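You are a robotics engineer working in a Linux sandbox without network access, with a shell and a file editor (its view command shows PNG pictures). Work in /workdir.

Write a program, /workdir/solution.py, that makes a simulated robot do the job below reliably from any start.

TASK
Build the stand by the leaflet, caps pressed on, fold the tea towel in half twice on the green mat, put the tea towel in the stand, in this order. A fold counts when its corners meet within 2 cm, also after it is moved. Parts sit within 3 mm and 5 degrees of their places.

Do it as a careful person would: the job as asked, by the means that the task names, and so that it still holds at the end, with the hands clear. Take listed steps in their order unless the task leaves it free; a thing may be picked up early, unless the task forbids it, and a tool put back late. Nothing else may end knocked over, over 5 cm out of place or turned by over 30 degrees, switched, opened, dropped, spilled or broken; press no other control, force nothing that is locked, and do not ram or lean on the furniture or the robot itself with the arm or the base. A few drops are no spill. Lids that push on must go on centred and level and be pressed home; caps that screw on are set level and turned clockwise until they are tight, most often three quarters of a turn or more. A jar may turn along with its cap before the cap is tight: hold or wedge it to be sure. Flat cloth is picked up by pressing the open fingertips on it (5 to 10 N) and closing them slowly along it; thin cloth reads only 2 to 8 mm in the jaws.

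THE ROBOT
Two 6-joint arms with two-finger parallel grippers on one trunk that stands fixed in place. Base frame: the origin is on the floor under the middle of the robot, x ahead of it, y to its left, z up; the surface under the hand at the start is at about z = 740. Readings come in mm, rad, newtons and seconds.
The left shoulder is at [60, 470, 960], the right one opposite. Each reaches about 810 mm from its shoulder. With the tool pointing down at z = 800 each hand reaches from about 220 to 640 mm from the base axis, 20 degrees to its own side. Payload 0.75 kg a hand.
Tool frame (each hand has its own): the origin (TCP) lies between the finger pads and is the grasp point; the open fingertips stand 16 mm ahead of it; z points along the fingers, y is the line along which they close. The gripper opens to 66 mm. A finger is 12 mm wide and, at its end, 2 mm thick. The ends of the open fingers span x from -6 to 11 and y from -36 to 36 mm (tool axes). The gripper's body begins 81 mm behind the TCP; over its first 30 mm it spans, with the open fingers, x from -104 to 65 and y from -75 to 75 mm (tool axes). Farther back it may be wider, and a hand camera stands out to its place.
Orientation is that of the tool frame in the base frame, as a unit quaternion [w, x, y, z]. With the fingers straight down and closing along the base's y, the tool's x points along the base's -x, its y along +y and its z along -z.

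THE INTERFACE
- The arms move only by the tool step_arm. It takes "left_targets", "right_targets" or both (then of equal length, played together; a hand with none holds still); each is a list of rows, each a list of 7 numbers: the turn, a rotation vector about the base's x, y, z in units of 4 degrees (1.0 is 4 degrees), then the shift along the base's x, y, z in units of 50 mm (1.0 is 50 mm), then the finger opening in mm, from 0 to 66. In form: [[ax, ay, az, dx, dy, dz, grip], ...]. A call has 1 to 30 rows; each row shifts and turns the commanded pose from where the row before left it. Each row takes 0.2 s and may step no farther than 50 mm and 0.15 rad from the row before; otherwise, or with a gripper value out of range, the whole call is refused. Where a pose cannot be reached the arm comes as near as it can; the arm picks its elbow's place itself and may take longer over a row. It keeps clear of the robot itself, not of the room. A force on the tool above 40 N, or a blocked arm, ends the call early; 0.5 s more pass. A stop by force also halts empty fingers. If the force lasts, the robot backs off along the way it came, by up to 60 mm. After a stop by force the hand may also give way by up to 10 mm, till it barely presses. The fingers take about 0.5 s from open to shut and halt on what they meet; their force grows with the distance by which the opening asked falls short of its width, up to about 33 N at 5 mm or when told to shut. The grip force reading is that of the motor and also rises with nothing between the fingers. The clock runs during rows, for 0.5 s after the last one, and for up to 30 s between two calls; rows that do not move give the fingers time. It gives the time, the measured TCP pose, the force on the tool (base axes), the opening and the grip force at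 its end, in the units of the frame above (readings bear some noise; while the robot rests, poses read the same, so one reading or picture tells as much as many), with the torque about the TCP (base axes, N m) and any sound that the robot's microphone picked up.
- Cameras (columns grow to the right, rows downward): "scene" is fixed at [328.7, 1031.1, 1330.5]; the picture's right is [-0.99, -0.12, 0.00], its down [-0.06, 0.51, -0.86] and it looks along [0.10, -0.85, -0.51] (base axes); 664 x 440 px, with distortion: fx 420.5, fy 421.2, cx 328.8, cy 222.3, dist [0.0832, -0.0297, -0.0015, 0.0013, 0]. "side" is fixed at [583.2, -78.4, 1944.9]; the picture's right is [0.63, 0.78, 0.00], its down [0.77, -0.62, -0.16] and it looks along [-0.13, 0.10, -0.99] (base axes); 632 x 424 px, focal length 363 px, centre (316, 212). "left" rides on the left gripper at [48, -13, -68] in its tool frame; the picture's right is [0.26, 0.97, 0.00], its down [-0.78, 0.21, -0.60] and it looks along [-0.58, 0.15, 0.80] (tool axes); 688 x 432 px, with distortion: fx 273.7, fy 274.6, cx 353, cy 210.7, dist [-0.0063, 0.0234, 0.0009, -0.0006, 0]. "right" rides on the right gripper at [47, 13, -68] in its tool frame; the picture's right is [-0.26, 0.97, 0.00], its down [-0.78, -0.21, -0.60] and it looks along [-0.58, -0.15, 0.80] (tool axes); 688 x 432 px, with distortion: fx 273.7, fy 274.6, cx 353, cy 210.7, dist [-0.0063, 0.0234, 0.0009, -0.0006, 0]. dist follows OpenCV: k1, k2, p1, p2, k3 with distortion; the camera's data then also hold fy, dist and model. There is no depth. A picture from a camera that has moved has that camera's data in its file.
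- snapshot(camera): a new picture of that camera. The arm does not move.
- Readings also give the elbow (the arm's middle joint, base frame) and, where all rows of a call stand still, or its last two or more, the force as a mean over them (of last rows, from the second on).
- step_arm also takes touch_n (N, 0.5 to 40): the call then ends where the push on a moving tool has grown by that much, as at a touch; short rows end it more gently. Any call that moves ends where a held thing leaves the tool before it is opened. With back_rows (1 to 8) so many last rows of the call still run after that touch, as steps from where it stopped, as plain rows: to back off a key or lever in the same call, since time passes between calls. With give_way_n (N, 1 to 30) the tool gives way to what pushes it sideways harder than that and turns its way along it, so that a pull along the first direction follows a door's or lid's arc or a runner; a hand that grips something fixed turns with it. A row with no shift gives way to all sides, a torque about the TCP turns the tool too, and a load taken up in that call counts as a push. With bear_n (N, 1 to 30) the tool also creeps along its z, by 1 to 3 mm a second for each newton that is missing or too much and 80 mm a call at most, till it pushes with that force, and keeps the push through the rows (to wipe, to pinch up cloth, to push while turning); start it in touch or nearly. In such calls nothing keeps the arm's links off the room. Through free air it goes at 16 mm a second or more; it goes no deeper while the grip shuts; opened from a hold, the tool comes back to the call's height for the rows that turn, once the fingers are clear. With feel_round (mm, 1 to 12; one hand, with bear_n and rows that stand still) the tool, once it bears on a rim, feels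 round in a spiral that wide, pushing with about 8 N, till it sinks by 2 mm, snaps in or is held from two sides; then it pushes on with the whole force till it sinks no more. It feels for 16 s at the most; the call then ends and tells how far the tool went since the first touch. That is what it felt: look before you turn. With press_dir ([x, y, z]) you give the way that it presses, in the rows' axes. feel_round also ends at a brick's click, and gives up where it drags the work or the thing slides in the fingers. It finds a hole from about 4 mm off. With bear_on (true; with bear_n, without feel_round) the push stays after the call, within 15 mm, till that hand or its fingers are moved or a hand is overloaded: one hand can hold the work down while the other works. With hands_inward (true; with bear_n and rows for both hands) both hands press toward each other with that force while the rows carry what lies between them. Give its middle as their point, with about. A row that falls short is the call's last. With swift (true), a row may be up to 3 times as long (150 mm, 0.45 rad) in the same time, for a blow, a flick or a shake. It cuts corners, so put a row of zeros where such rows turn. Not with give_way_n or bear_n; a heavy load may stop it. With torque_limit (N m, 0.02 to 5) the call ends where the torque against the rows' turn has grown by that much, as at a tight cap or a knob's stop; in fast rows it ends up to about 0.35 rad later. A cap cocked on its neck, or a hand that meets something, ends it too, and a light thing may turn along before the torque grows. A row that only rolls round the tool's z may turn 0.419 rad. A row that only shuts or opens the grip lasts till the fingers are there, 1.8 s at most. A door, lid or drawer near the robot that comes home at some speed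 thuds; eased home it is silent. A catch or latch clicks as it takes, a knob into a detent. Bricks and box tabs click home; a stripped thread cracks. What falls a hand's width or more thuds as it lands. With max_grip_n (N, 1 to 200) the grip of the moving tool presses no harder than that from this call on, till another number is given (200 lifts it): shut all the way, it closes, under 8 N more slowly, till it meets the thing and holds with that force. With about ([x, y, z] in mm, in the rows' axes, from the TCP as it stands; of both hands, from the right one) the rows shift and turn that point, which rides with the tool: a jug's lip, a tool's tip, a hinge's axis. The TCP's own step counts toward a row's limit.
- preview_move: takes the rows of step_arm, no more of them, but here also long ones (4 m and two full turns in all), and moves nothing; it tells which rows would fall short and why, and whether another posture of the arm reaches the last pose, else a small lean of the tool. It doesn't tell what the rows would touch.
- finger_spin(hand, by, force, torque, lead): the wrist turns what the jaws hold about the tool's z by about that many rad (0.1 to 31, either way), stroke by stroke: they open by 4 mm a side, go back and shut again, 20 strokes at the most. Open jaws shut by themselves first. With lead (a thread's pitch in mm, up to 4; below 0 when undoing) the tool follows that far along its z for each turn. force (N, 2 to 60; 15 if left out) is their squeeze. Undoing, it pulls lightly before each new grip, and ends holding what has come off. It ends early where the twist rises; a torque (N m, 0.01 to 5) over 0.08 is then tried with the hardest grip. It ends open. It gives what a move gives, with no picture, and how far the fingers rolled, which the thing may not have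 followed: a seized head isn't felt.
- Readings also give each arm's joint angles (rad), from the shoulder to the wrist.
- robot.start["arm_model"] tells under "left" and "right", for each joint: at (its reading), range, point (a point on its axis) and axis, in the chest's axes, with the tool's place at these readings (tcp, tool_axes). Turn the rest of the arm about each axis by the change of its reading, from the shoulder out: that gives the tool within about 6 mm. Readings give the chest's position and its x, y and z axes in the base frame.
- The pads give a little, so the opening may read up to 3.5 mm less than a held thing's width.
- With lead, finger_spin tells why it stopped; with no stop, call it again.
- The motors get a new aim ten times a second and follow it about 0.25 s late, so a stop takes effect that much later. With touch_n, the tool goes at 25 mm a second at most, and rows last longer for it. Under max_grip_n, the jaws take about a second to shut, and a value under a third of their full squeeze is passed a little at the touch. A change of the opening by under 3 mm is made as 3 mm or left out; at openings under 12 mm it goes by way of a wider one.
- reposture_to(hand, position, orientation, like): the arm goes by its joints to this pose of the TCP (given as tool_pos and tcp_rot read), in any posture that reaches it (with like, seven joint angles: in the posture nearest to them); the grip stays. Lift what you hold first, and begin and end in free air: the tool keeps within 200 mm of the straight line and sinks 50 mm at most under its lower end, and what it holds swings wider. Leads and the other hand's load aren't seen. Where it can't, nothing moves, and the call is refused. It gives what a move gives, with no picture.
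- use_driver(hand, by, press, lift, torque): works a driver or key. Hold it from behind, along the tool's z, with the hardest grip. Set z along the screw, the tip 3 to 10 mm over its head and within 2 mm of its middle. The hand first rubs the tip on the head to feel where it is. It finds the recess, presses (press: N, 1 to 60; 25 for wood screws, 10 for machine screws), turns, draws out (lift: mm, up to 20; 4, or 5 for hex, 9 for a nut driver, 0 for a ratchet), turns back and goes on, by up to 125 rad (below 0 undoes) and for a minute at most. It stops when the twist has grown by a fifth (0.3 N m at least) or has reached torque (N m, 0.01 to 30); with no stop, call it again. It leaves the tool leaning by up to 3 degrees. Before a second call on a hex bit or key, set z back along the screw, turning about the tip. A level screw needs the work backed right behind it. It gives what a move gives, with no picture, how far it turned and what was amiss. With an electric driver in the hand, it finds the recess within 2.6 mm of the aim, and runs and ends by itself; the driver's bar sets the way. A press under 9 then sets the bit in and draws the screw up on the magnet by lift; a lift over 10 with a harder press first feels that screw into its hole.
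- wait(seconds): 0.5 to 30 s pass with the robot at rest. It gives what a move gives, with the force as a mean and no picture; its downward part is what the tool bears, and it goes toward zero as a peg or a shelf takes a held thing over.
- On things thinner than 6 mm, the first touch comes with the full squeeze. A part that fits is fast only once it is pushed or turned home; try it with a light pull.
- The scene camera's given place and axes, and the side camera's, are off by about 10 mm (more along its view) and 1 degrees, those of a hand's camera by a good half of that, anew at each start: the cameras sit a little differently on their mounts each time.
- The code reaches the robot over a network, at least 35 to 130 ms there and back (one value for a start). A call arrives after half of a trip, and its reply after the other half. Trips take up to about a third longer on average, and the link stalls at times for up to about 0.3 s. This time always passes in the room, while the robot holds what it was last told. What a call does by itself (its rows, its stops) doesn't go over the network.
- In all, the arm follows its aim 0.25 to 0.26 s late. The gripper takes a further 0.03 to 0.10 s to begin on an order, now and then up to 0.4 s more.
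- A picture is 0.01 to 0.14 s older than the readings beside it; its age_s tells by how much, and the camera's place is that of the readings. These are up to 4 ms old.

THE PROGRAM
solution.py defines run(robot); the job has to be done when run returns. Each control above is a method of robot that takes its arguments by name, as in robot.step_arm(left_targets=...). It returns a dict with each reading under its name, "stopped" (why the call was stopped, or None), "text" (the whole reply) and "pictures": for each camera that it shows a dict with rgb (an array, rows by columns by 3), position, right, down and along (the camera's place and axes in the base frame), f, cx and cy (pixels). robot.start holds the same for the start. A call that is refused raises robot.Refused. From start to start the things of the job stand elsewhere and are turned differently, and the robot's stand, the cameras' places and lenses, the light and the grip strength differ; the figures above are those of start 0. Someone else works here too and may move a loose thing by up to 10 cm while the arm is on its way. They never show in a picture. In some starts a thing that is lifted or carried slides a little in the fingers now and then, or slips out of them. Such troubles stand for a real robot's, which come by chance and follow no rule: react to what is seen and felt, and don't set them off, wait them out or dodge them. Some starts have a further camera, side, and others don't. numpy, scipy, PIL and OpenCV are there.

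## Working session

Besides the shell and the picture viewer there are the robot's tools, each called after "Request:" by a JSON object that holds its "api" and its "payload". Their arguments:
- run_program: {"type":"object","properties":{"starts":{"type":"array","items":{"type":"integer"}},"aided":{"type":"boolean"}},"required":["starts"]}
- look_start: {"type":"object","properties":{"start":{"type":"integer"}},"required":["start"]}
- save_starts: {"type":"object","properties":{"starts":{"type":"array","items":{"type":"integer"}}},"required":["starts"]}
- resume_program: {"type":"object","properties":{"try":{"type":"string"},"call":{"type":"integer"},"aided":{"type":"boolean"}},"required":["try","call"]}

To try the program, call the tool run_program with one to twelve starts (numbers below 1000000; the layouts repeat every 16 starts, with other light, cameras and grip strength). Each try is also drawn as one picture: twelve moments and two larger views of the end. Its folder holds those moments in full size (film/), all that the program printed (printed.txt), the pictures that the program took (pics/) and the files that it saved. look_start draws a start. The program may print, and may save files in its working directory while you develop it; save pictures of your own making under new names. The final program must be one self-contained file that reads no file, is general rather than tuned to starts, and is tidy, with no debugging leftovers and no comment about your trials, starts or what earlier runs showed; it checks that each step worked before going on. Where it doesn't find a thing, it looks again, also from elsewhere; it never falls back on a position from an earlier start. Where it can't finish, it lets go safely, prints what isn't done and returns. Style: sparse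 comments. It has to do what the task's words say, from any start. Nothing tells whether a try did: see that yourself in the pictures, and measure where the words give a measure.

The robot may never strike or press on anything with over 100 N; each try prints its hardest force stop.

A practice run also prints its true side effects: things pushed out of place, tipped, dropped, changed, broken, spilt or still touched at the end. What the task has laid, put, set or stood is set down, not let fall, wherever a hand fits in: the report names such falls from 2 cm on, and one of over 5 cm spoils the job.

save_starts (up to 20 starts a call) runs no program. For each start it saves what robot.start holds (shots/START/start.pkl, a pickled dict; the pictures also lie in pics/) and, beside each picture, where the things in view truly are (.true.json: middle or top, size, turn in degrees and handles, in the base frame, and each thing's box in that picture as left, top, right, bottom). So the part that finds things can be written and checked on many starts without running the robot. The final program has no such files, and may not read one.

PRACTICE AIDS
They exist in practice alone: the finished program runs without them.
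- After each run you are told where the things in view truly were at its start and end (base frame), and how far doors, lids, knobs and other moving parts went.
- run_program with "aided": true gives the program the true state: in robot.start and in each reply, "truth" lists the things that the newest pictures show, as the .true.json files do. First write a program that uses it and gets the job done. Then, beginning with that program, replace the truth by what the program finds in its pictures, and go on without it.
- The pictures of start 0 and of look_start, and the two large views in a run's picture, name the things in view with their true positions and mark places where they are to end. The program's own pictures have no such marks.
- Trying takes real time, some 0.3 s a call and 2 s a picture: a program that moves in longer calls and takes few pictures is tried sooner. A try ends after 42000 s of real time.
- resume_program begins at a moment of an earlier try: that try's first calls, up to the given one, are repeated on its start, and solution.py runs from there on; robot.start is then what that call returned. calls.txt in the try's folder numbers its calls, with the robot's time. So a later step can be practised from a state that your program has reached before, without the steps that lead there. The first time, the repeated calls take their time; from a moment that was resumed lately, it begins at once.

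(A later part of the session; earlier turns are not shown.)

```bash
cd /workdir/dev; for r in 018 046 047 048 049 050 051 052 053; do ./lg.sh "PEEK.*(fold2|opened|laid2|done)" $r | cut -c1-170; grep -h "^P = " ../runs/${r}*/solution.py | head -1 | cut -c1-200;  grep -h "^VARIANTS" ../runs/${r}*/solution.py | head -1| cut -c1-200; done 2>&1 | uniq | head -70; sed -n '/    def fold_across/,/    def stow/p' h_towel_053.py | grep -v "#dev"
```

```text
== 018_start0
PEEK 65 fold2 [[473.0, -83.0, 750.0], [465.0, -124.0, 741.0], [472.0, -125.0, 741.0], [478.0, -91.0, 756.0]] 784.0 0.27
== 018_start16
PEEK 69 fold2 [[467.0, -139.0, 748.0], [463.0, -131.0, 741.0], [468.0, -130.0, 742.0], [464.0, -149.0, 742.0]] 778.0 0.28
== 018_start32
PEEK 64 fold2 [[474.0, -142.0, 745.0], [466.0, -128.0, 741.0], [466.0, -128.0, 743.0], [467.0, -145.0, 741.0]] 775.0 0.26
== 018_start48
PEEK 67 fold2 [[475.0, -80.0, 761.0], [467.0, -124.0, 741.0], [467.0, -126.0, 743.0], [471.0, -95.0, 772.0]] 776.0 0.26
== 046_start12
PEEK 29 opened [[457,13,773],[452,-41,741],[457,-41,742],[455,-31,772]] gaps [-2,-44,-1] [5,0,1] second [5,54,32] [-2,10,30] worst 63
PEEK 32 fold2 [[465,-25,760],[452,-41,741],[457,-41,742],[459,-43,747]] gaps [-6,-18,-13] [5,0,1] second [13,16,19] [2,-2,5] worst 28
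P = dict(aside=12, ahead=18, roll=15, scoop2=54, hem2=50, roll2=8, scoop3=66, open3=45, x3=-92)  #dev
== 047_start9
PEEK 30 opened [[479,-44,754],[470,-49,741],[473,-51,743],[474,-45,747]] gaps [-5,-1,-7] [3,-2,2] second [9,5,13] [1,6,4] worst 17
PEEK 33 fold2 [[479,-44,753],[470,-49,741],[473,-51,743],[474,-45,747]] gaps [-5,-1,-6] [3,-2,2] second [9,5,12] [1,6,4] worst 16
P = dict(aside=12, ahead=18, roll=15, scoop2=54, hem2=50, roll2=8, scoop3=66, open3=45, x3=-92)  #dev
== 048_start12
PEEK 38 opened [[496,-15,764],[493,-39,741],[502,-36,742],[504,-34,760]] gaps [8,-19,-4] [9,3,1] second [3,24,23] [2,2,18] worst 33
PEEK 42 fold2 [[498,-19,762],[493,-38,741],[501,-36,742],[505,-34,759]] gaps [7,-15,-3] [8,2,1] second [5,19,21] [4,2,17] worst 29
P = dict(aside=12, ahead=18, roll=15, scoop2=54, hem2=50, roll2=8, across2=66, scoop3=66, open3=45, x3=-92, across3=66)  #dev
VARIANTS = {48: dict(across2=36, scoop2=48, hem2=44), 49: dict(across2=20, scoop2=48, hem2=44), 50: dict(across2=36, scoop2=36, hem2=32)}
== 049_start12
PEEK 39 opened [[489,-4,761],[480,-43,741],[485,-42,743],[483,-41,751]] gaps [-6,-37,-10] [5,1,2] second [9,39,20] [-2,1,8] worst 45
PEEK 43 fold2 [[490,-9,761],[480,-43,741],[485,-42,742],[482,-42,746]] gaps [-8,-33,-15] [5,1,1] second [10,34,20] [-3,0,4] worst 41
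P = dict(aside=12, ahead=18, roll=15, scoop2=54, hem2=50, roll2=8, across2=66, scoop3=66, open3=45, x3=-92, across3=66)  #dev
VARIANTS = {48: dict(across2=36, scoop2=48, hem2=44), 49: dict(across2=20, scoop2=48, hem2=44), 50: dict(across2=36, scoop2=36, hem2=32)}
== 050_start12
PEEK 41 opened [[480,-6,774],[469,-48,741],[474,-49,743],[482,-37,771]] gaps [2,-31,-3] [5,-1,2] second [11,42,33] [8,12,28] worst 55
PEEK 45 fold2 [[481,-40,767],[469,-48,741],[474,-49,742],[482,-51,757]] gaps [1,-11,-10] [5,-1,1] second [12,8,26] [8,-2,15] worst 30
P = dict(aside=12, ahead=18, roll=15, scoop2=54, hem2=50, roll2=8, across2=66, scoop3=66, open3=45, x3=-92, across3=66)  #dev
VARIANTS = {48: dict(across2=36, scoop2=48, hem2=44), 49: dict(across2=20, scoop2=48, hem2=44), 50: dict(across2=36, scoop2=36, hem2=32)}
== 051_start12
PEEK 37 opened [[472,-39,753],[471,-45,741],[476,-45,742],[432,-11,743]] gaps [-40,28,-10] [5,0,1] second [1,6,12] [-44,34,1] worst 56
PEEK 41 fold2 [[471,-38,751],[471,-45,741],[476,-45,742],[432,-10,743]] gaps [-39,28,-8] [5,0,1] second [0,7,10] [-44,35,1] worst 56
P = dict(aside=12, ahead=18, roll=15, scoop2=54, hem2=50, roll2=8, across2=66, scoop3=66, open3=45, x3=-92, across3=66)  #dev
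VARIANTS = {51: dict(scoop2=36, hem2=30), 52: dict(scoop2=28, hem2=22), 53: dict(scoop2=36, hem2=30)}
== 052_start12
PEEK 37 opened [[444,-34,750],[449,-43,741],[455,-41,742],[465,-44,744]] gaps [21,-10,-6] [6,2,1] second [-5,9,9] [10,-3,2] worst 24
PEEK 41 fold2 [[446,-34,746],[449,-42,741],[455,-41,742],[465,-44,744]] gaps [19,-10,-2] [6,1,1] second [-3,8,5] [10,-3,2] worst 22
P = dict(aside=12, ahead=18, roll=15, scoop2=54, hem2=50, roll2=8, across2=66, scoop3=66, open3=45, x3=-92, across3=66)  #dev
VARIANTS = {51: dict(scoop2=36, hem2=30), 52: dict(scoop2=28, hem2=22), 53: dict(scoop2=36, hem2=30)}
== 053_start9
PEEK 39 opened [[485,-44,758],[478,-48,741],[483,-49,742],[449,-54,742]] gaps [-36,-10,-16] [5,-1,1] second [7,4,17] [-34,-5,0] worst 41
PEEK 43 fold2 [[486,-46,749],[478,-48,741],[483,-49,742],[440,-57,741]] gaps [-46,-11,-8] [5,-1,1] second [8,2,8] [-43,-8,-1] worst 48
P = dict(aside=12, ahead=18, roll=15, scoop2=54, hem2=50, roll2=8, across2=66, scoop3=66, open3=45, x3=-92, across3=66)  #dev
VARIANTS = {51: dict(scoop2=36, hem2=30), 52: dict(scoop2=28, hem2=22), 53: dict(scoop2=36, hem2=30)}
    def fold_across(self, edge):
        """The left hand lays the left end on the right one, which the right hand watches."""
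        arm = self.left
        left, right = (edge @ frame([-HALF_WIDTH, side * TOWEL[1], 0], rz(side * np.pi / 2)) for side in (1, -1))
        self.rest(self.right)
        left = self.measure_end(arm, left, 0)
        grip = self.scoop(arm, left @ frame([0, P['across2'] - HALF_WIDTH, 0]), P['scoop2'], 2)
        aside = apply(inverse(left), grip)[1]
        pull = max(min(self.mat[1, 3] + 25, -50) - right[1, 3], 0) * edge[:3, 1]
        grip, right, heading = grip + pull, shifted(right, pull), bearing(edge[:, 0])

        def path(*stops):
            target = apply(right, [-P['hem2'], -aside, 0])
            return [over(arm, grip + share * (target - grip) + height * UP, heading, roll=-rad(roll)) for share, height, roll in stops]

        self.move(arm, over(arm, grip + 35 * UP, heading), speed=60)
        self.move(arm, *path((0.25, 115, 0), (0.5, 160, 0), (0.7, 125, 0)), speed=80)
        right = self.measure_end(self.right, right, 1.2, 30)
        self.rest(self.right)
        heading = bearing(right[:, 1])
        self.move(arm, *path((0.9, 60, P['roll2']), (1, 22, P['roll2']), (1, 12, P['roll2'])), speed=60)
        self.settle(arm, within=2, tries=3)
        self.move(arm, *path((1, 0, P['roll2'])), speed=30)
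        self.pin_and_open(arm, arm.goal, 1, OPEN)
        self.move(arm, raised(arm.pose, 15), leaned(arm, raised(arm.goal, 90)), speed=60)
        self.rest(arm)
        return right

    def stow(self, end):
```

```bash
cd /workdir && cp src/h_towel.py dev/h_towel_088.py && python3 - <<'E'
exec(open('dev/ed.py').read())
f='src/h_towel.py'
between(f,"P = dict(","PINCH =","P = dict(aside=12, ahead=18, roll=15, rate=2.4, outside=6, slide=4, taut=7, scoop2=58, hem2=52, across2=8, force=10, tilt=2.0, roll2=8)  #dev\n")
between(f,"    def scoop(","    def stow(",'''    def scoop(self, arm, edge, opening):
        """Gathers all layers at an edge, whose x points into the cloth: one finger pins them and the other sweeps in."""
        inward, pin = edge[:3, 0], apply(edge, [opening - P['outside'], 0, 0])
        heading = handy(arm, pin, bearing(edge[:, 1]))
        hand = frame(pin, spin(np.cross(inward, UP) * rad(P['tilt'])))
        pitch = max(least_pitch(arm, spot, heading) for spot in (pin, edge[:3, 3]))
        poses = [hand @ tip_pose(-width / 2 * inward, heading, pitch) for width in np.linspace(opening, 0, int(opening / P['rate']))]
        self.travel(arm, raised(poses[0], 50), raised(poses[0], 14), opening=opening)
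        self.settle(arm, within=2)
        self.move(arm, poses[0], speed=30)
        push = {arm: -P['force'] * UP}
        self.move_together({arm: poses[:1] * 3}, speed=0, push=push)
        self.move_together({arm: poses[1:]}, speed=0, grips={arm: 0}, push=push)
        self.jaws(arm, 0, 2)
        say('SCOOP', np.r_[arm.opening, arm.force, tips(arm) - apply(arm.goal, TIP * UP)]); peek(self, 'scooped')  #dev
        self.move(arm, raised(poses[-1], 15), speed=60)
        if arm.opening < 1:
            raise Trouble(f'the {arm.name} hand missed the towel')

    def fold_across(self):
        """One hand lays the end on its side on the other end, which the other hand watches."""
        arm, other = self.arms[::1 if self.strip[1, 3] > 0 else -1]
        side, hem = arm.side, P['hem2']
        near, half = self.measure_end(arm, self.strip @ frame([0, side * TOWEL[1], 0], rz(side * np.pi / 2)))
        near = near @ HALF_TURN
        self.scoop(arm, near @ frame([0, side * P['across2'], 0]), P['scoop2'])
        far = near @ frame([205, 0, 0])

        def path(*stops):
            """Each stop: where the held end is from the far one, its height and the hand's roll."""
            return [over(arm, apply(far, [x - hem, side * P['across2'], height]), bearing(far[:, 0]) + side * np.pi / 2, 0, -side * rad(roll))
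                    for x, height, roll in stops]

        self.move(arm, *path((-180, 60, 0), (-246, 110, 0), (-205, 110, 0), (-148, 140, 0), (-90, 115, 0)), speed=80)
        far, half = self.measure_end(other, far)
        say('FAR', apply(inverse(near), far[:3, 3]), float(deg(bearing(far[:, 0]) - bearing(near[:, 0]))), arm.opening)  #dev
        watch(self, other, apply(far, [-25, side * 10, 15]), bearing(-far[:, 0]) - side * 0.2, 230, 45)  #dev
        self.move(arm, *path((-40, 65, P['roll2']), (-6, 24, P['roll2']), (0, 14, P['roll2'])), speed=60)
        self.settle(arm, within=2, tries=3)
        peek(self, 'low')  #dev
        self.move(arm, *path((0, 3, P['roll2'])), speed=30)
        self.move_together({arm: path((OPEN / 2, 3 + OPEN / 2 * np.sin(rad(P['roll2'])), P['roll2']))}, speed=20, grips={arm: OPEN})
        peek(self, 'opened')  #dev
        self.move(arm, raised(arm.pose, 15), leaned(arm, raised(arm.goal, 70)), speed=60)
        peek(self, 'left')  #dev
        self.open_end, self.side, self.half = far, side, half
        checkpoint(self, 'laid')  #dev
        self.comb()

    def comb(self):
        arm, far, side = self.arms[::self.side][0], self.open_end, self.side
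        heading = handy(arm, far[:3, 3], bearing(far[:, 0]))

        def path(y, *stops):
            spots = [apply(far, [x, side * y, height]) for x, height in stops]
            pitch = max(least_pitch(arm, spot, heading) for spot in spots)
            return [tip_pose(spot, heading, pitch) for spot in spots]

        for y in (20, -20):
            poses = path(y, (-75, 55), (-75, 12), (-60, 8), (15, 7), (15, 55))
            self.move(arm, *poses[:2])
            self.settle(arm, within=2, tries=3)
            self.move(arm, *poses[2:4], speed=40)
            self.move(arm, poses[4])
            peek(self, 'combed')  #dev
        for y in (20, -20):
            poses = path(y, (-25, 55), (-16, 15), (-12, 2), (-12, 55))
            self.move(arm, *poses[:2])
            self.move_together({arm: poses[2:3] * 4}, speed=0, push={arm: -5 * UP})
            self.move(arm, poses[3])
            peek(self, 'patted')  #dev

''')
sub(f,("NEAREST = 280.0\n",""),
("        # The lower layer is to stand out a little at the end that is taken next.\n        edge = edge @ frame([-3, -self.strip_place()[1] * P['bias'], 0])\n","        edge = edge @ frame([-3, 2, 0])\n"))
E
grep -h "CHECKPOINT fold1" runs/088_start{0,7,9,13}/log.txt
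cat > dev/e43.py <<'E'
AT = {2: (84, 130), 0: (88, 131), 7: (88, 130), 9: (88, 129), 13: (88, 128)}
VARIANTS = {}
def run(robot):
    try:
        P.update(VARIANTS.get(run_number(), {}))
        job = restored(Job, robot, *AT[start_number()])
        for arm in job.arms: job.aim_at(arm, arm.aim)
        job.fold_across(); checkpoint(job, 'fold2')
    except Exception:
        say(traceback.format_exc())
E
python3 dev/build.py dev/devtools.py dev/e43.py; cat dev/t28.py; sed -n '/^def peeks/,/^def /p' dev/lib.py
```

```text
CHECKPOINT fold1 131 t 210.2
CHECKPOINT fold1 130 t 204.3
CHECKPOINT fold1 129 t 202.3
CHECKPOINT fold1 128 t 202.2
from lib import *
tags=sys.argv[1].split(','); ims=[];lab=[]
for r in sys.argv[2:]:
    E=records(r,'peek')
    for t in tags:
        Q=[e for e in E if e[1]==t and e[2]!='scene']
        if Q: ims.append(cv2.resize(Q[-1][3][0:190,230:480],None,fx=1.5,fy=1.5,interpolation=cv2.INTER_CUBIC))
        else: ims.append(np.zeros((10,10,3),np.uint8))
        lab.append(r+' '+t)
grid(ims,cols=len(tags),labels=lab)
def peeks(r,cam='scene',box=None): 
    E=[e for e in records(r,'peek') if e[2]==cam]
    return [e[3] if box is None else e[3][box[1]:box[3],box[0]:box[2]] for e in E],[e[1] for e in E]
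def draw_fit(im,shape,pose,s):
```

```bash
cd /workdir && cat dev/e43.py && cat src/h_towel.py
```

```text
AT = {2: (84, 130), 0: (88, 131), 7: (88, 130), 9: (88, 129), 13: (88, 128)}
VARIANTS = {}
def run(robot):
    try:
        P.update(VARIANTS.get(run_number(), {}))
        job = restored(Job, robot, *AT[start_number()])
        for arm in job.arms: job.aim_at(arm, arm.aim)
        job.fold_across(); checkpoint(job, 'fold2')
    except Exception:
        say(traceback.format_exc())


# ---------------------------------------------------------------- the towel

P = dict(aside=12, ahead=18, roll=15, rate=2.4, outside=6, slide=4, taut=7, scoop2=58, hem2=52, across2=8, force=10, tilt=2.0, roll2=8)  #dev
PINCH = 48.0
STAND_BOX = [list(itertools.product(np.linspace(-146, 146, 9), (-116, 116), (-12, 0)))]
BUILT_BOX = [list(itertools.product(np.linspace(-146, 146, 9), (-116, 116), (-12, WOOD_TOP)))]
HALF_WIDTH = 68.0


def over(arm, point, heading, pitch=0.0, roll=0.0):
    """The fingertips at point, the hand leaning as far as its reach asks for."""
    point = np.asarray(point, float)
    pose = frame(point, spin(toward(heading) * roll)) @ tip_pose(np.zeros(3), heading, pitch)
    return leaned(arm, pose, point, 0.12)


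def tips(arm):
    return apply(arm.pose, TIP * UP)


class Folder(Builder):
    """Folds the towel and lays it in the stand."""

    def cloth(self, shots):
        box = BUILT_BOX if self.built else STAND_BOX
        return ClothView([shot.without(box, self.stand) for shot in shots], self.mat)

    def look_over_mat(self, places, tag):
        shots = []
        for arm in self.arms:
            shots += [self.look(arm, np.array([x, self.mat[1, 3] + arm.side * 160, CLOTH]), 0, 340, 12, 8, tag) for x in places]
            self.rest(arm)
        return self.cloth(shots)

    def lane(self):
        """The y at which the open towel lies on the mat, clear of the stand."""
        return max(self.mat[1, 3] + np.clip(-self.mat[1, 3], -15, 15), apply(self.stand, STAND_BOX[0])[:, 1].max() + 225)

    def square_towel(self, ahead):
        """Slides the open towel until it lies square, so far ahead of the mat's middle; returns its pose."""
        for attempt in range(3):
            towel, share = self.look_over_mat((310, 460, 600), 'towel').whole(TOWEL)
            home = frame([self.mat[0, 3] + ahead, self.lane(), CLOTH])
            say('TOWEL', towel[:3, 3], float(deg(bearing(towel[:, 0]))), float(share), 'home', home[:3, 3]); peek(self, 'towel')  #dev
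            if share < 0.4:
                raise Trouble('the towel does not lie open')
            spots = {arm: np.array([np.clip((home - towel)[0, 3], -60, 45), arm.side * 145, 0]) for arm in self.arms}
            if attempt == 2 or max(norm(apply(home, spot) - apply(towel, spot)) for spot in spots.values()) < 16:
                return towel
            self.slide(towel, home, spots)

    def pinch_corner(self, arm, towel):
        """Pinches up the far corner on the arm's side; returns the hand's pitch."""
        corner = towel @ frame([TOWEL[0], arm.side * TOWEL[1], 0])
        shot = self.look(arm, apply(corner, [-25, -arm.side * 25, 0]), 0, 210, 13, 12, 'corner')
        corner, share = self.cloth([shot]).corner(corner, arm.side, (50, 50), 40)
        say('CORNER', arm.name, corner[:3, 3], float(deg(bearing(corner[:, 0]))), float(share))  #dev
        if share < 0.6:
            raise Trouble('a corner of the towel is not where it was')
        heading, inward = bearing(corner[:, 0]), -arm.side * corner[:3, 1]
        end = apply(corner, [-P['ahead'], 0, 0]) + (P['aside'] + PINCH) * inward
        pitch = least_pitch(arm, end - 8 * corner[:3, 0], heading)
        end -= 18 * pitch * corner[:3, 0]
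        start = end - (PINCH / 2 - 1) * inward
        self.travel(arm, tip_pose(start + 70 * UP, heading, pitch), tip_pose(start + 9 * UP, heading, pitch), opening=PINCH)
        self.settle(arm, within=2)
        self.move(arm, tip_pose(start - 6 * UP, heading, pitch), speed=30)
        self.move_together({arm: [tip_pose(end - 6 * UP, heading, pitch)]}, speed=12, pressing=True, grips={arm: 0})
        self.jaws(arm, 0, 2)
        say('PINCH', arm.name, float(deg(pitch)), arm.opening, arm.force, (arm.pose - arm.goal)[:3, 3])  #dev
        self.move(arm, tip_pose(end + 14 * UP, heading, pitch), speed=60)
        if arm.opening < 1:
            raise Trouble(f'the {arm.name} hand missed the towel')
        return pitch

    def far_corners(self, edge, legs, reach, tag):
        """The corners at both ends of a far edge as each hand sees them from where it is, and how well."""
        found = [self.cloth([self.shoot(arm, tag)]).corner(edge @ frame([0, arm.side * TOWEL[1], 0]), arm.side, legs, reach, 6)
                 for arm in self.arms]
        corners, shares = np.array([corner[:3, 3] for corner, _ in found]), np.array([share for _, share in found])
        c = peek(self, tag); say('FAR', tag, corners[:, :2].ravel(), shares, *([] if c is None else ['lower', (corners - c[[0, 1]])[:, :2].ravel(), 'top', (corners - c[[3, 2]])[:, :2].ravel()]))  #dev
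        return corners, shares

    def fold_lengthwise(self):
        """Lifts the towel by its far corners, lays half of it toward the robot and the other half back over it."""
        towel = self.square_towel(-42)
        pitches = {arm: self.pinch_corner(arm, towel) for arm in self.arms}
        span, length = norm((self.left.goal - self.right.goal)[:2, 3]), 2 * TOWEL[0] - P['ahead']
        edge = frame([self.mat[0, 3] - 12, self.lane() - 10, CLOTH])

        def both(*stops):
            """Each stop: where the held edge is, from where it is to end, its height and the added pitch and roll."""
            return {arm: [over(arm, apply(edge, [x - P['ahead'], arm.side * span / 2, height]), bearing(edge[:, 0]),
                               min(pitch + rad(lean), rad(38)), arm.side * rad(roll)) for x, height, lean, roll in stops]
                    for arm, pitch in pitches.items()}

        lift = both((95, length, 35, 0))
        self.move_together({arm: [shifted(arm.goal, [-40, 0, 120])] + lift[arm] for arm in self.arms}, speed=120)
        for _ in range(8):
            span += 8
            self.move_together(both((95, length, 35, 0)))
            reached = (tips(self.left) - tips(self.right))[1]
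            if span - reached > 4:
                break
        span = reached
        say('span', span, self.left.opening, self.right.opening); peek(self, 'hang')  #dev
        self.move_together(both((75, length - 70, 30, 0), (-20, 145, 15, 0), (-104, 140, 5, 0)), speed=80)
        edge = shifted(edge, [-8, 10, 0])
        stops = (-80, 80, 25, 0), (-35, 44, 35, 0)
        for look in range(4):
            self.move_together(both(*stops), speed=80)
            expected = apply(edge, [[0, TOWEL[1], 0], [0, -TOWEL[1], 0]])
            corners, shares = self.far_corners(edge, (16, 30), 16 if look and shares.min() > 0.45 else 40, 'edge')
            corners = np.where(shares[:, None] > 0.45, corners, expected + 6 * edge[:3, 0])
            edge = frame(corners.mean(0), rz(bearing(corners[0] - corners[1]) - np.pi / 2))
            if look and shares.min() > 0.45:
                break
            stops = (-10, 28, 28, 0),
        self.strip = edge @ frame([-HALF_WIDTH, 0, 0])
        edge = edge @ frame([-3, 2, 0])
        self.move_together(both((0, 24, 5, P['roll']), (1, 8, 0, P['roll'] / 2)), speed=60)
        self.move_together(both((1, -2, 0, 0)), speed=30)
        span += 60
        self.move_together(both((1, -2, 0, 0)), speed=20, pressing=True, grips=dict.fromkeys(self.arms, PINCH))
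        say('released', edge[:2, 3], float(deg(bearing(edge[:, 0]))), *[(arm.pose - arm.goal)[:3, 3] for arm in self.arms])  #dev
        self.move_together({arm: [raised(arm.pose, 15), leaned(arm, raised(arm.goal, 130))] for arm in self.arms}, speed=80)
        peek(self, 'laid1')  #dev
        self.free_hands()

    def slide(self, start, end, spots):
        """Presses the fingertips on spots of the towel, {arm: spot}, and takes it, taut, from one level pose to another."""
        middle = np.mean(list(spots.values()), axis=0)

        def poses(height, *shares):
            return {arm: [over(arm, apply(blend(start, end, share), spot + P['taut'] * (share > 0) * unit(spot - middle)) + height * UP, 0)
                          for share in shares] for arm, spot in spots.items()}

        for arm in spots:
            self.travel(arm, *poses(45, 0)[arm], *poses(14, 0)[arm], opening=0)
        self.move_together(poses(2, 0), speed=30)
        self.move_together(poses(2, 0.05, 0.25, 0.5, 0.75, 1), speed=50, push=dict.fromkeys(spots, -P['slide'] * UP))
        say('   slide', *[tips(arm) - apply(end, spot) for arm, spot in spots.items()], float(norm(tips(self.left) - tips(self.right))))  #dev
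        for arm in spots:
            arm.goal = arm.pose
        self.move_together({arm: [raised(arm.pose, 15), leaned(arm, raised(arm.pose, 70))] for arm in spots}, speed=80)
        for arm in spots:
            self.rest(arm)

    def measure_end(self, arm, guess):
        """The end of the folded towel near guess, with x pointing out of it, and half its width."""
        for _ in range(2):
            spot = apply(guess, [-15, 0, 0])
            view = self.cloth([self.look(arm, spot, arm.natural_heading(spot), 230, 13, 12, 'end')])
            found = [view.corner(guess @ frame([0, side * HALF_WIDTH, 0]), side, (45, 45), 45, 18) for side in (1, -1)]
            (first, second), share = (corner[:3, 3] for corner, _ in found), min(share for _, share in found)
            say('END', arm.name, first, second, float(norm(first - second)), float(deg(bearing(first - second))) - 90, float(share)); peek(self, 'end')  #dev
            if share > 0.5 and abs(norm(first - second) / 2 - HALF_WIDTH) < 12:
                return frame((first + second) / 2, rz(bearing(first - second) - np.pi / 2)), norm(first - second) / 2
        raise Trouble('an end of the towel is not where it was')

    def scoop(self, arm, edge, opening):
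        """Gathers all layers at an edge, whose x points into the cloth: one finger pins them and the other sweeps in."""
        inward, pin = edge[:3, 0], apply(edge, [opening - P['outside'], 0, 0])
        heading = handy(arm, pin, bearing(edge[:, 1]))
        hand = frame(pin, spin(np.cross(inward, UP) * rad(P['tilt'])))
        pitch = max(least_pitch(arm, spot, heading) for spot in (pin, edge[:3, 3]))
        poses = [hand @ tip_pose(-width / 2 * inward, heading, pitch) for width in np.linspace(opening, 0, int(opening / P['rate']))]
        self.travel(arm, raised(poses[0], 50), raised(poses[0], 14), opening=opening)
        self.settle(arm, within=2)
        self.move(arm, poses[0], speed=30)
        push = {arm: -P['force'] * UP}
        self.move_together({arm: poses[:1] * 3}, speed=0, push=push)
        self.move_together({arm: poses[1:]}, speed=0, grips={arm: 0}, push=push)
        self.jaws(arm, 0, 2)
        say('SCOOP', np.r_[arm.opening, arm.force, tips(arm) - apply(arm.goal, TIP * UP)]); peek(self, 'scooped')  #dev
        self.move(arm, raised(poses[-1], 15), speed=60)
        if arm.opening < 1:
            raise Trouble(f'the {arm.name} hand missed the towel')

    def fold_across(self):
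        """One hand lays the end on its side on the other end, which the other hand watches."""
        arm, other = self.arms[::1 if self.strip[1, 3] > 0 else -1]
        side, hem = arm.side, P['hem2']
        near, half = self.measure_end(arm, self.strip @ frame([0, side * TOWEL[1], 0], rz(side * np.pi / 2)))
        near = near @ HALF_TURN
        self.scoop(arm, near @ frame([0, side * P['across2'], 0]), P['scoop2'])
        far = near @ frame([205, 0, 0])

        def path(*stops):
            """Each stop: where the held end is from the far one, its height and the hand's roll."""
            return [over(arm, apply(far, [x - hem, side * P['across2'], height]), bearing(far[:, 0]) + side * np.pi / 2, 0, -side * rad(roll))
                    for x, height, roll in stops]

        self.move(arm, *path((-180, 60, 0), (-246, 110, 0), (-205, 110, 0), (-148, 140, 0), (-90, 115, 0)), speed=80)
        far, half = self.measure_end(other, far)
        say('FAR', apply(inverse(near), far[:3, 3]), float(deg(bearing(far[:, 0]) - bearing(near[:, 0]))), arm.opening)  #dev
        watch(self, other, apply(far, [-25, side * 10, 15]), bearing(-far[:, 0]) - side * 0.2, 230, 45)  #dev
        self.move(arm, *path((-40, 65, P['roll2']), (-6, 24, P['roll2']), (0, 14, P['roll2'])), speed=60)
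        self.settle(arm, within=2, tries=3)
        peek(self, 'low')  #dev
        self.move(arm, *path((0, 3, P['roll2'])), speed=30)
        self.move_together({arm: path((OPEN / 2, 3 + OPEN / 2 * np.sin(rad(P['roll2'])), P['roll2']))}, speed=20, grips={arm: OPEN})
        peek(self, 'opened')  #dev
        self.move(arm, raised(arm.pose, 15), leaned(arm, raised(arm.goal, 70)), speed=60)
        peek(self, 'left')  #dev
        self.open_end, self.side, self.half = far, side, half
        checkpoint(self, 'laid')  #dev
        self.comb()

    def comb(self):
        arm, far, side = self.arms[::self.side][0], self.open_end, self.side
        heading = handy(arm, far[:3, 3], bearing(far[:, 0]))

        def path(y, *stops):
            spots = [apply(far, [x, side * y, height]) for x, height in stops]
            pitch = max(least_pitch(arm, spot, heading) for spot in spots)
            return [tip_pose(spot, heading, pitch) for spot in spots]

        for y in (20, -20):
            poses = path(y, (-75, 55), (-75, 12), (-60, 8), (15, 7), (15, 55))
            self.move(arm, *poses[:2])
            self.settle(arm, within=2, tries=3)
            self.move(arm, *poses[2:4], speed=40)
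            self.move(arm, poses[4])
            peek(self, 'combed')  #dev
        for y in (20, -20):
            poses = path(y, (-25, 55), (-16, 15), (-12, 2), (-12, 55))
            self.move(arm, *poses[:2])
            self.move_together({arm: poses[2:3] * 4}, speed=0, push={arm: -5 * UP})
            self.move(arm, poses[3])
            peek(self, 'patted')  #dev

    def stow(self):
        pass
```

```bash
cd /workdir; wc -l src/*.py; ls runs | tail -20
```

```text
Run 075: closed-long-side scoop (w64, layer .7, 14 N) takes 4 layers 3/3, but in the hang the lower half's open end curls under (50). Ideas: closed END grip + comb over the price board toward robot; or corners in hand.
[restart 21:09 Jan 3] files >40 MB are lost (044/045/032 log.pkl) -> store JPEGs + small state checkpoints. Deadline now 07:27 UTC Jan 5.
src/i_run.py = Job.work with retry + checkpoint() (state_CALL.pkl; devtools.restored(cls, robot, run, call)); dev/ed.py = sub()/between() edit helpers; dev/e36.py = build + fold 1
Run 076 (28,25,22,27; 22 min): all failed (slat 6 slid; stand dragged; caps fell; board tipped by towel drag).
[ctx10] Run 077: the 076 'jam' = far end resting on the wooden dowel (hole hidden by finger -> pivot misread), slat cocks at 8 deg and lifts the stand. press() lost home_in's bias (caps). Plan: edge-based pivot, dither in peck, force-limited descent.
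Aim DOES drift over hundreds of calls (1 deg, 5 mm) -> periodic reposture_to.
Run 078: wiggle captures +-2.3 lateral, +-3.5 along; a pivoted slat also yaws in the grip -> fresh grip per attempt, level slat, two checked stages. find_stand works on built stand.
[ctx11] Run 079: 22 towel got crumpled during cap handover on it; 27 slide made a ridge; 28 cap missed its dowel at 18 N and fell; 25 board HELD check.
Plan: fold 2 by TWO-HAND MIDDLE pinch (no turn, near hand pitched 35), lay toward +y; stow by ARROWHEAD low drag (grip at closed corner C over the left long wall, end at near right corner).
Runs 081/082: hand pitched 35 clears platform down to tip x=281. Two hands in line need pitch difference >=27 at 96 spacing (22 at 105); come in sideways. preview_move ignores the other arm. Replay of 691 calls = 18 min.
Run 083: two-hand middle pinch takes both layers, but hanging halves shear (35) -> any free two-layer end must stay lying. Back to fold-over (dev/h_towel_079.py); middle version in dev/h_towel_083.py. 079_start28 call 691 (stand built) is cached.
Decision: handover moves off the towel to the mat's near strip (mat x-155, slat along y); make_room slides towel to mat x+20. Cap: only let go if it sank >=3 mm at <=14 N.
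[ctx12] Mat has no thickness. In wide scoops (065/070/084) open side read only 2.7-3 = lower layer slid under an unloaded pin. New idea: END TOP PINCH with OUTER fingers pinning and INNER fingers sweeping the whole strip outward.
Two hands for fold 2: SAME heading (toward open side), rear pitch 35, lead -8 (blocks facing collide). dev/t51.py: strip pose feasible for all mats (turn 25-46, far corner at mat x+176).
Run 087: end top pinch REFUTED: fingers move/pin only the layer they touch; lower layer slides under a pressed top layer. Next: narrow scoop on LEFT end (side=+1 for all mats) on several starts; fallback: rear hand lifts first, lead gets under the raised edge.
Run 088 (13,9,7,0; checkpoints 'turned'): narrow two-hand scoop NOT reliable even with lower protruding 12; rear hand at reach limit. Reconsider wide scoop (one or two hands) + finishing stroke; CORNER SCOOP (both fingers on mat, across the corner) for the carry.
  116 src/a_geom.py
  312 src/b_arm.py
  215 src/c_shot.py
  129 src/d_fit.py
  305 src/e_find.py
  130 src/f_hand.py
  428 src/g_build.py
  236 src/h_towel.py
   42 src/i_run.py
 1913 total
076_start28
077_start25
078_start28
079_start22
079_start25
079_start27
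079_start28
080_start28
081_start12
082_start12
083_start28
084_start13
084_start2
085_start2
086_start2
087_start2
088_start0
088_start13
088_start7
088_start9
```

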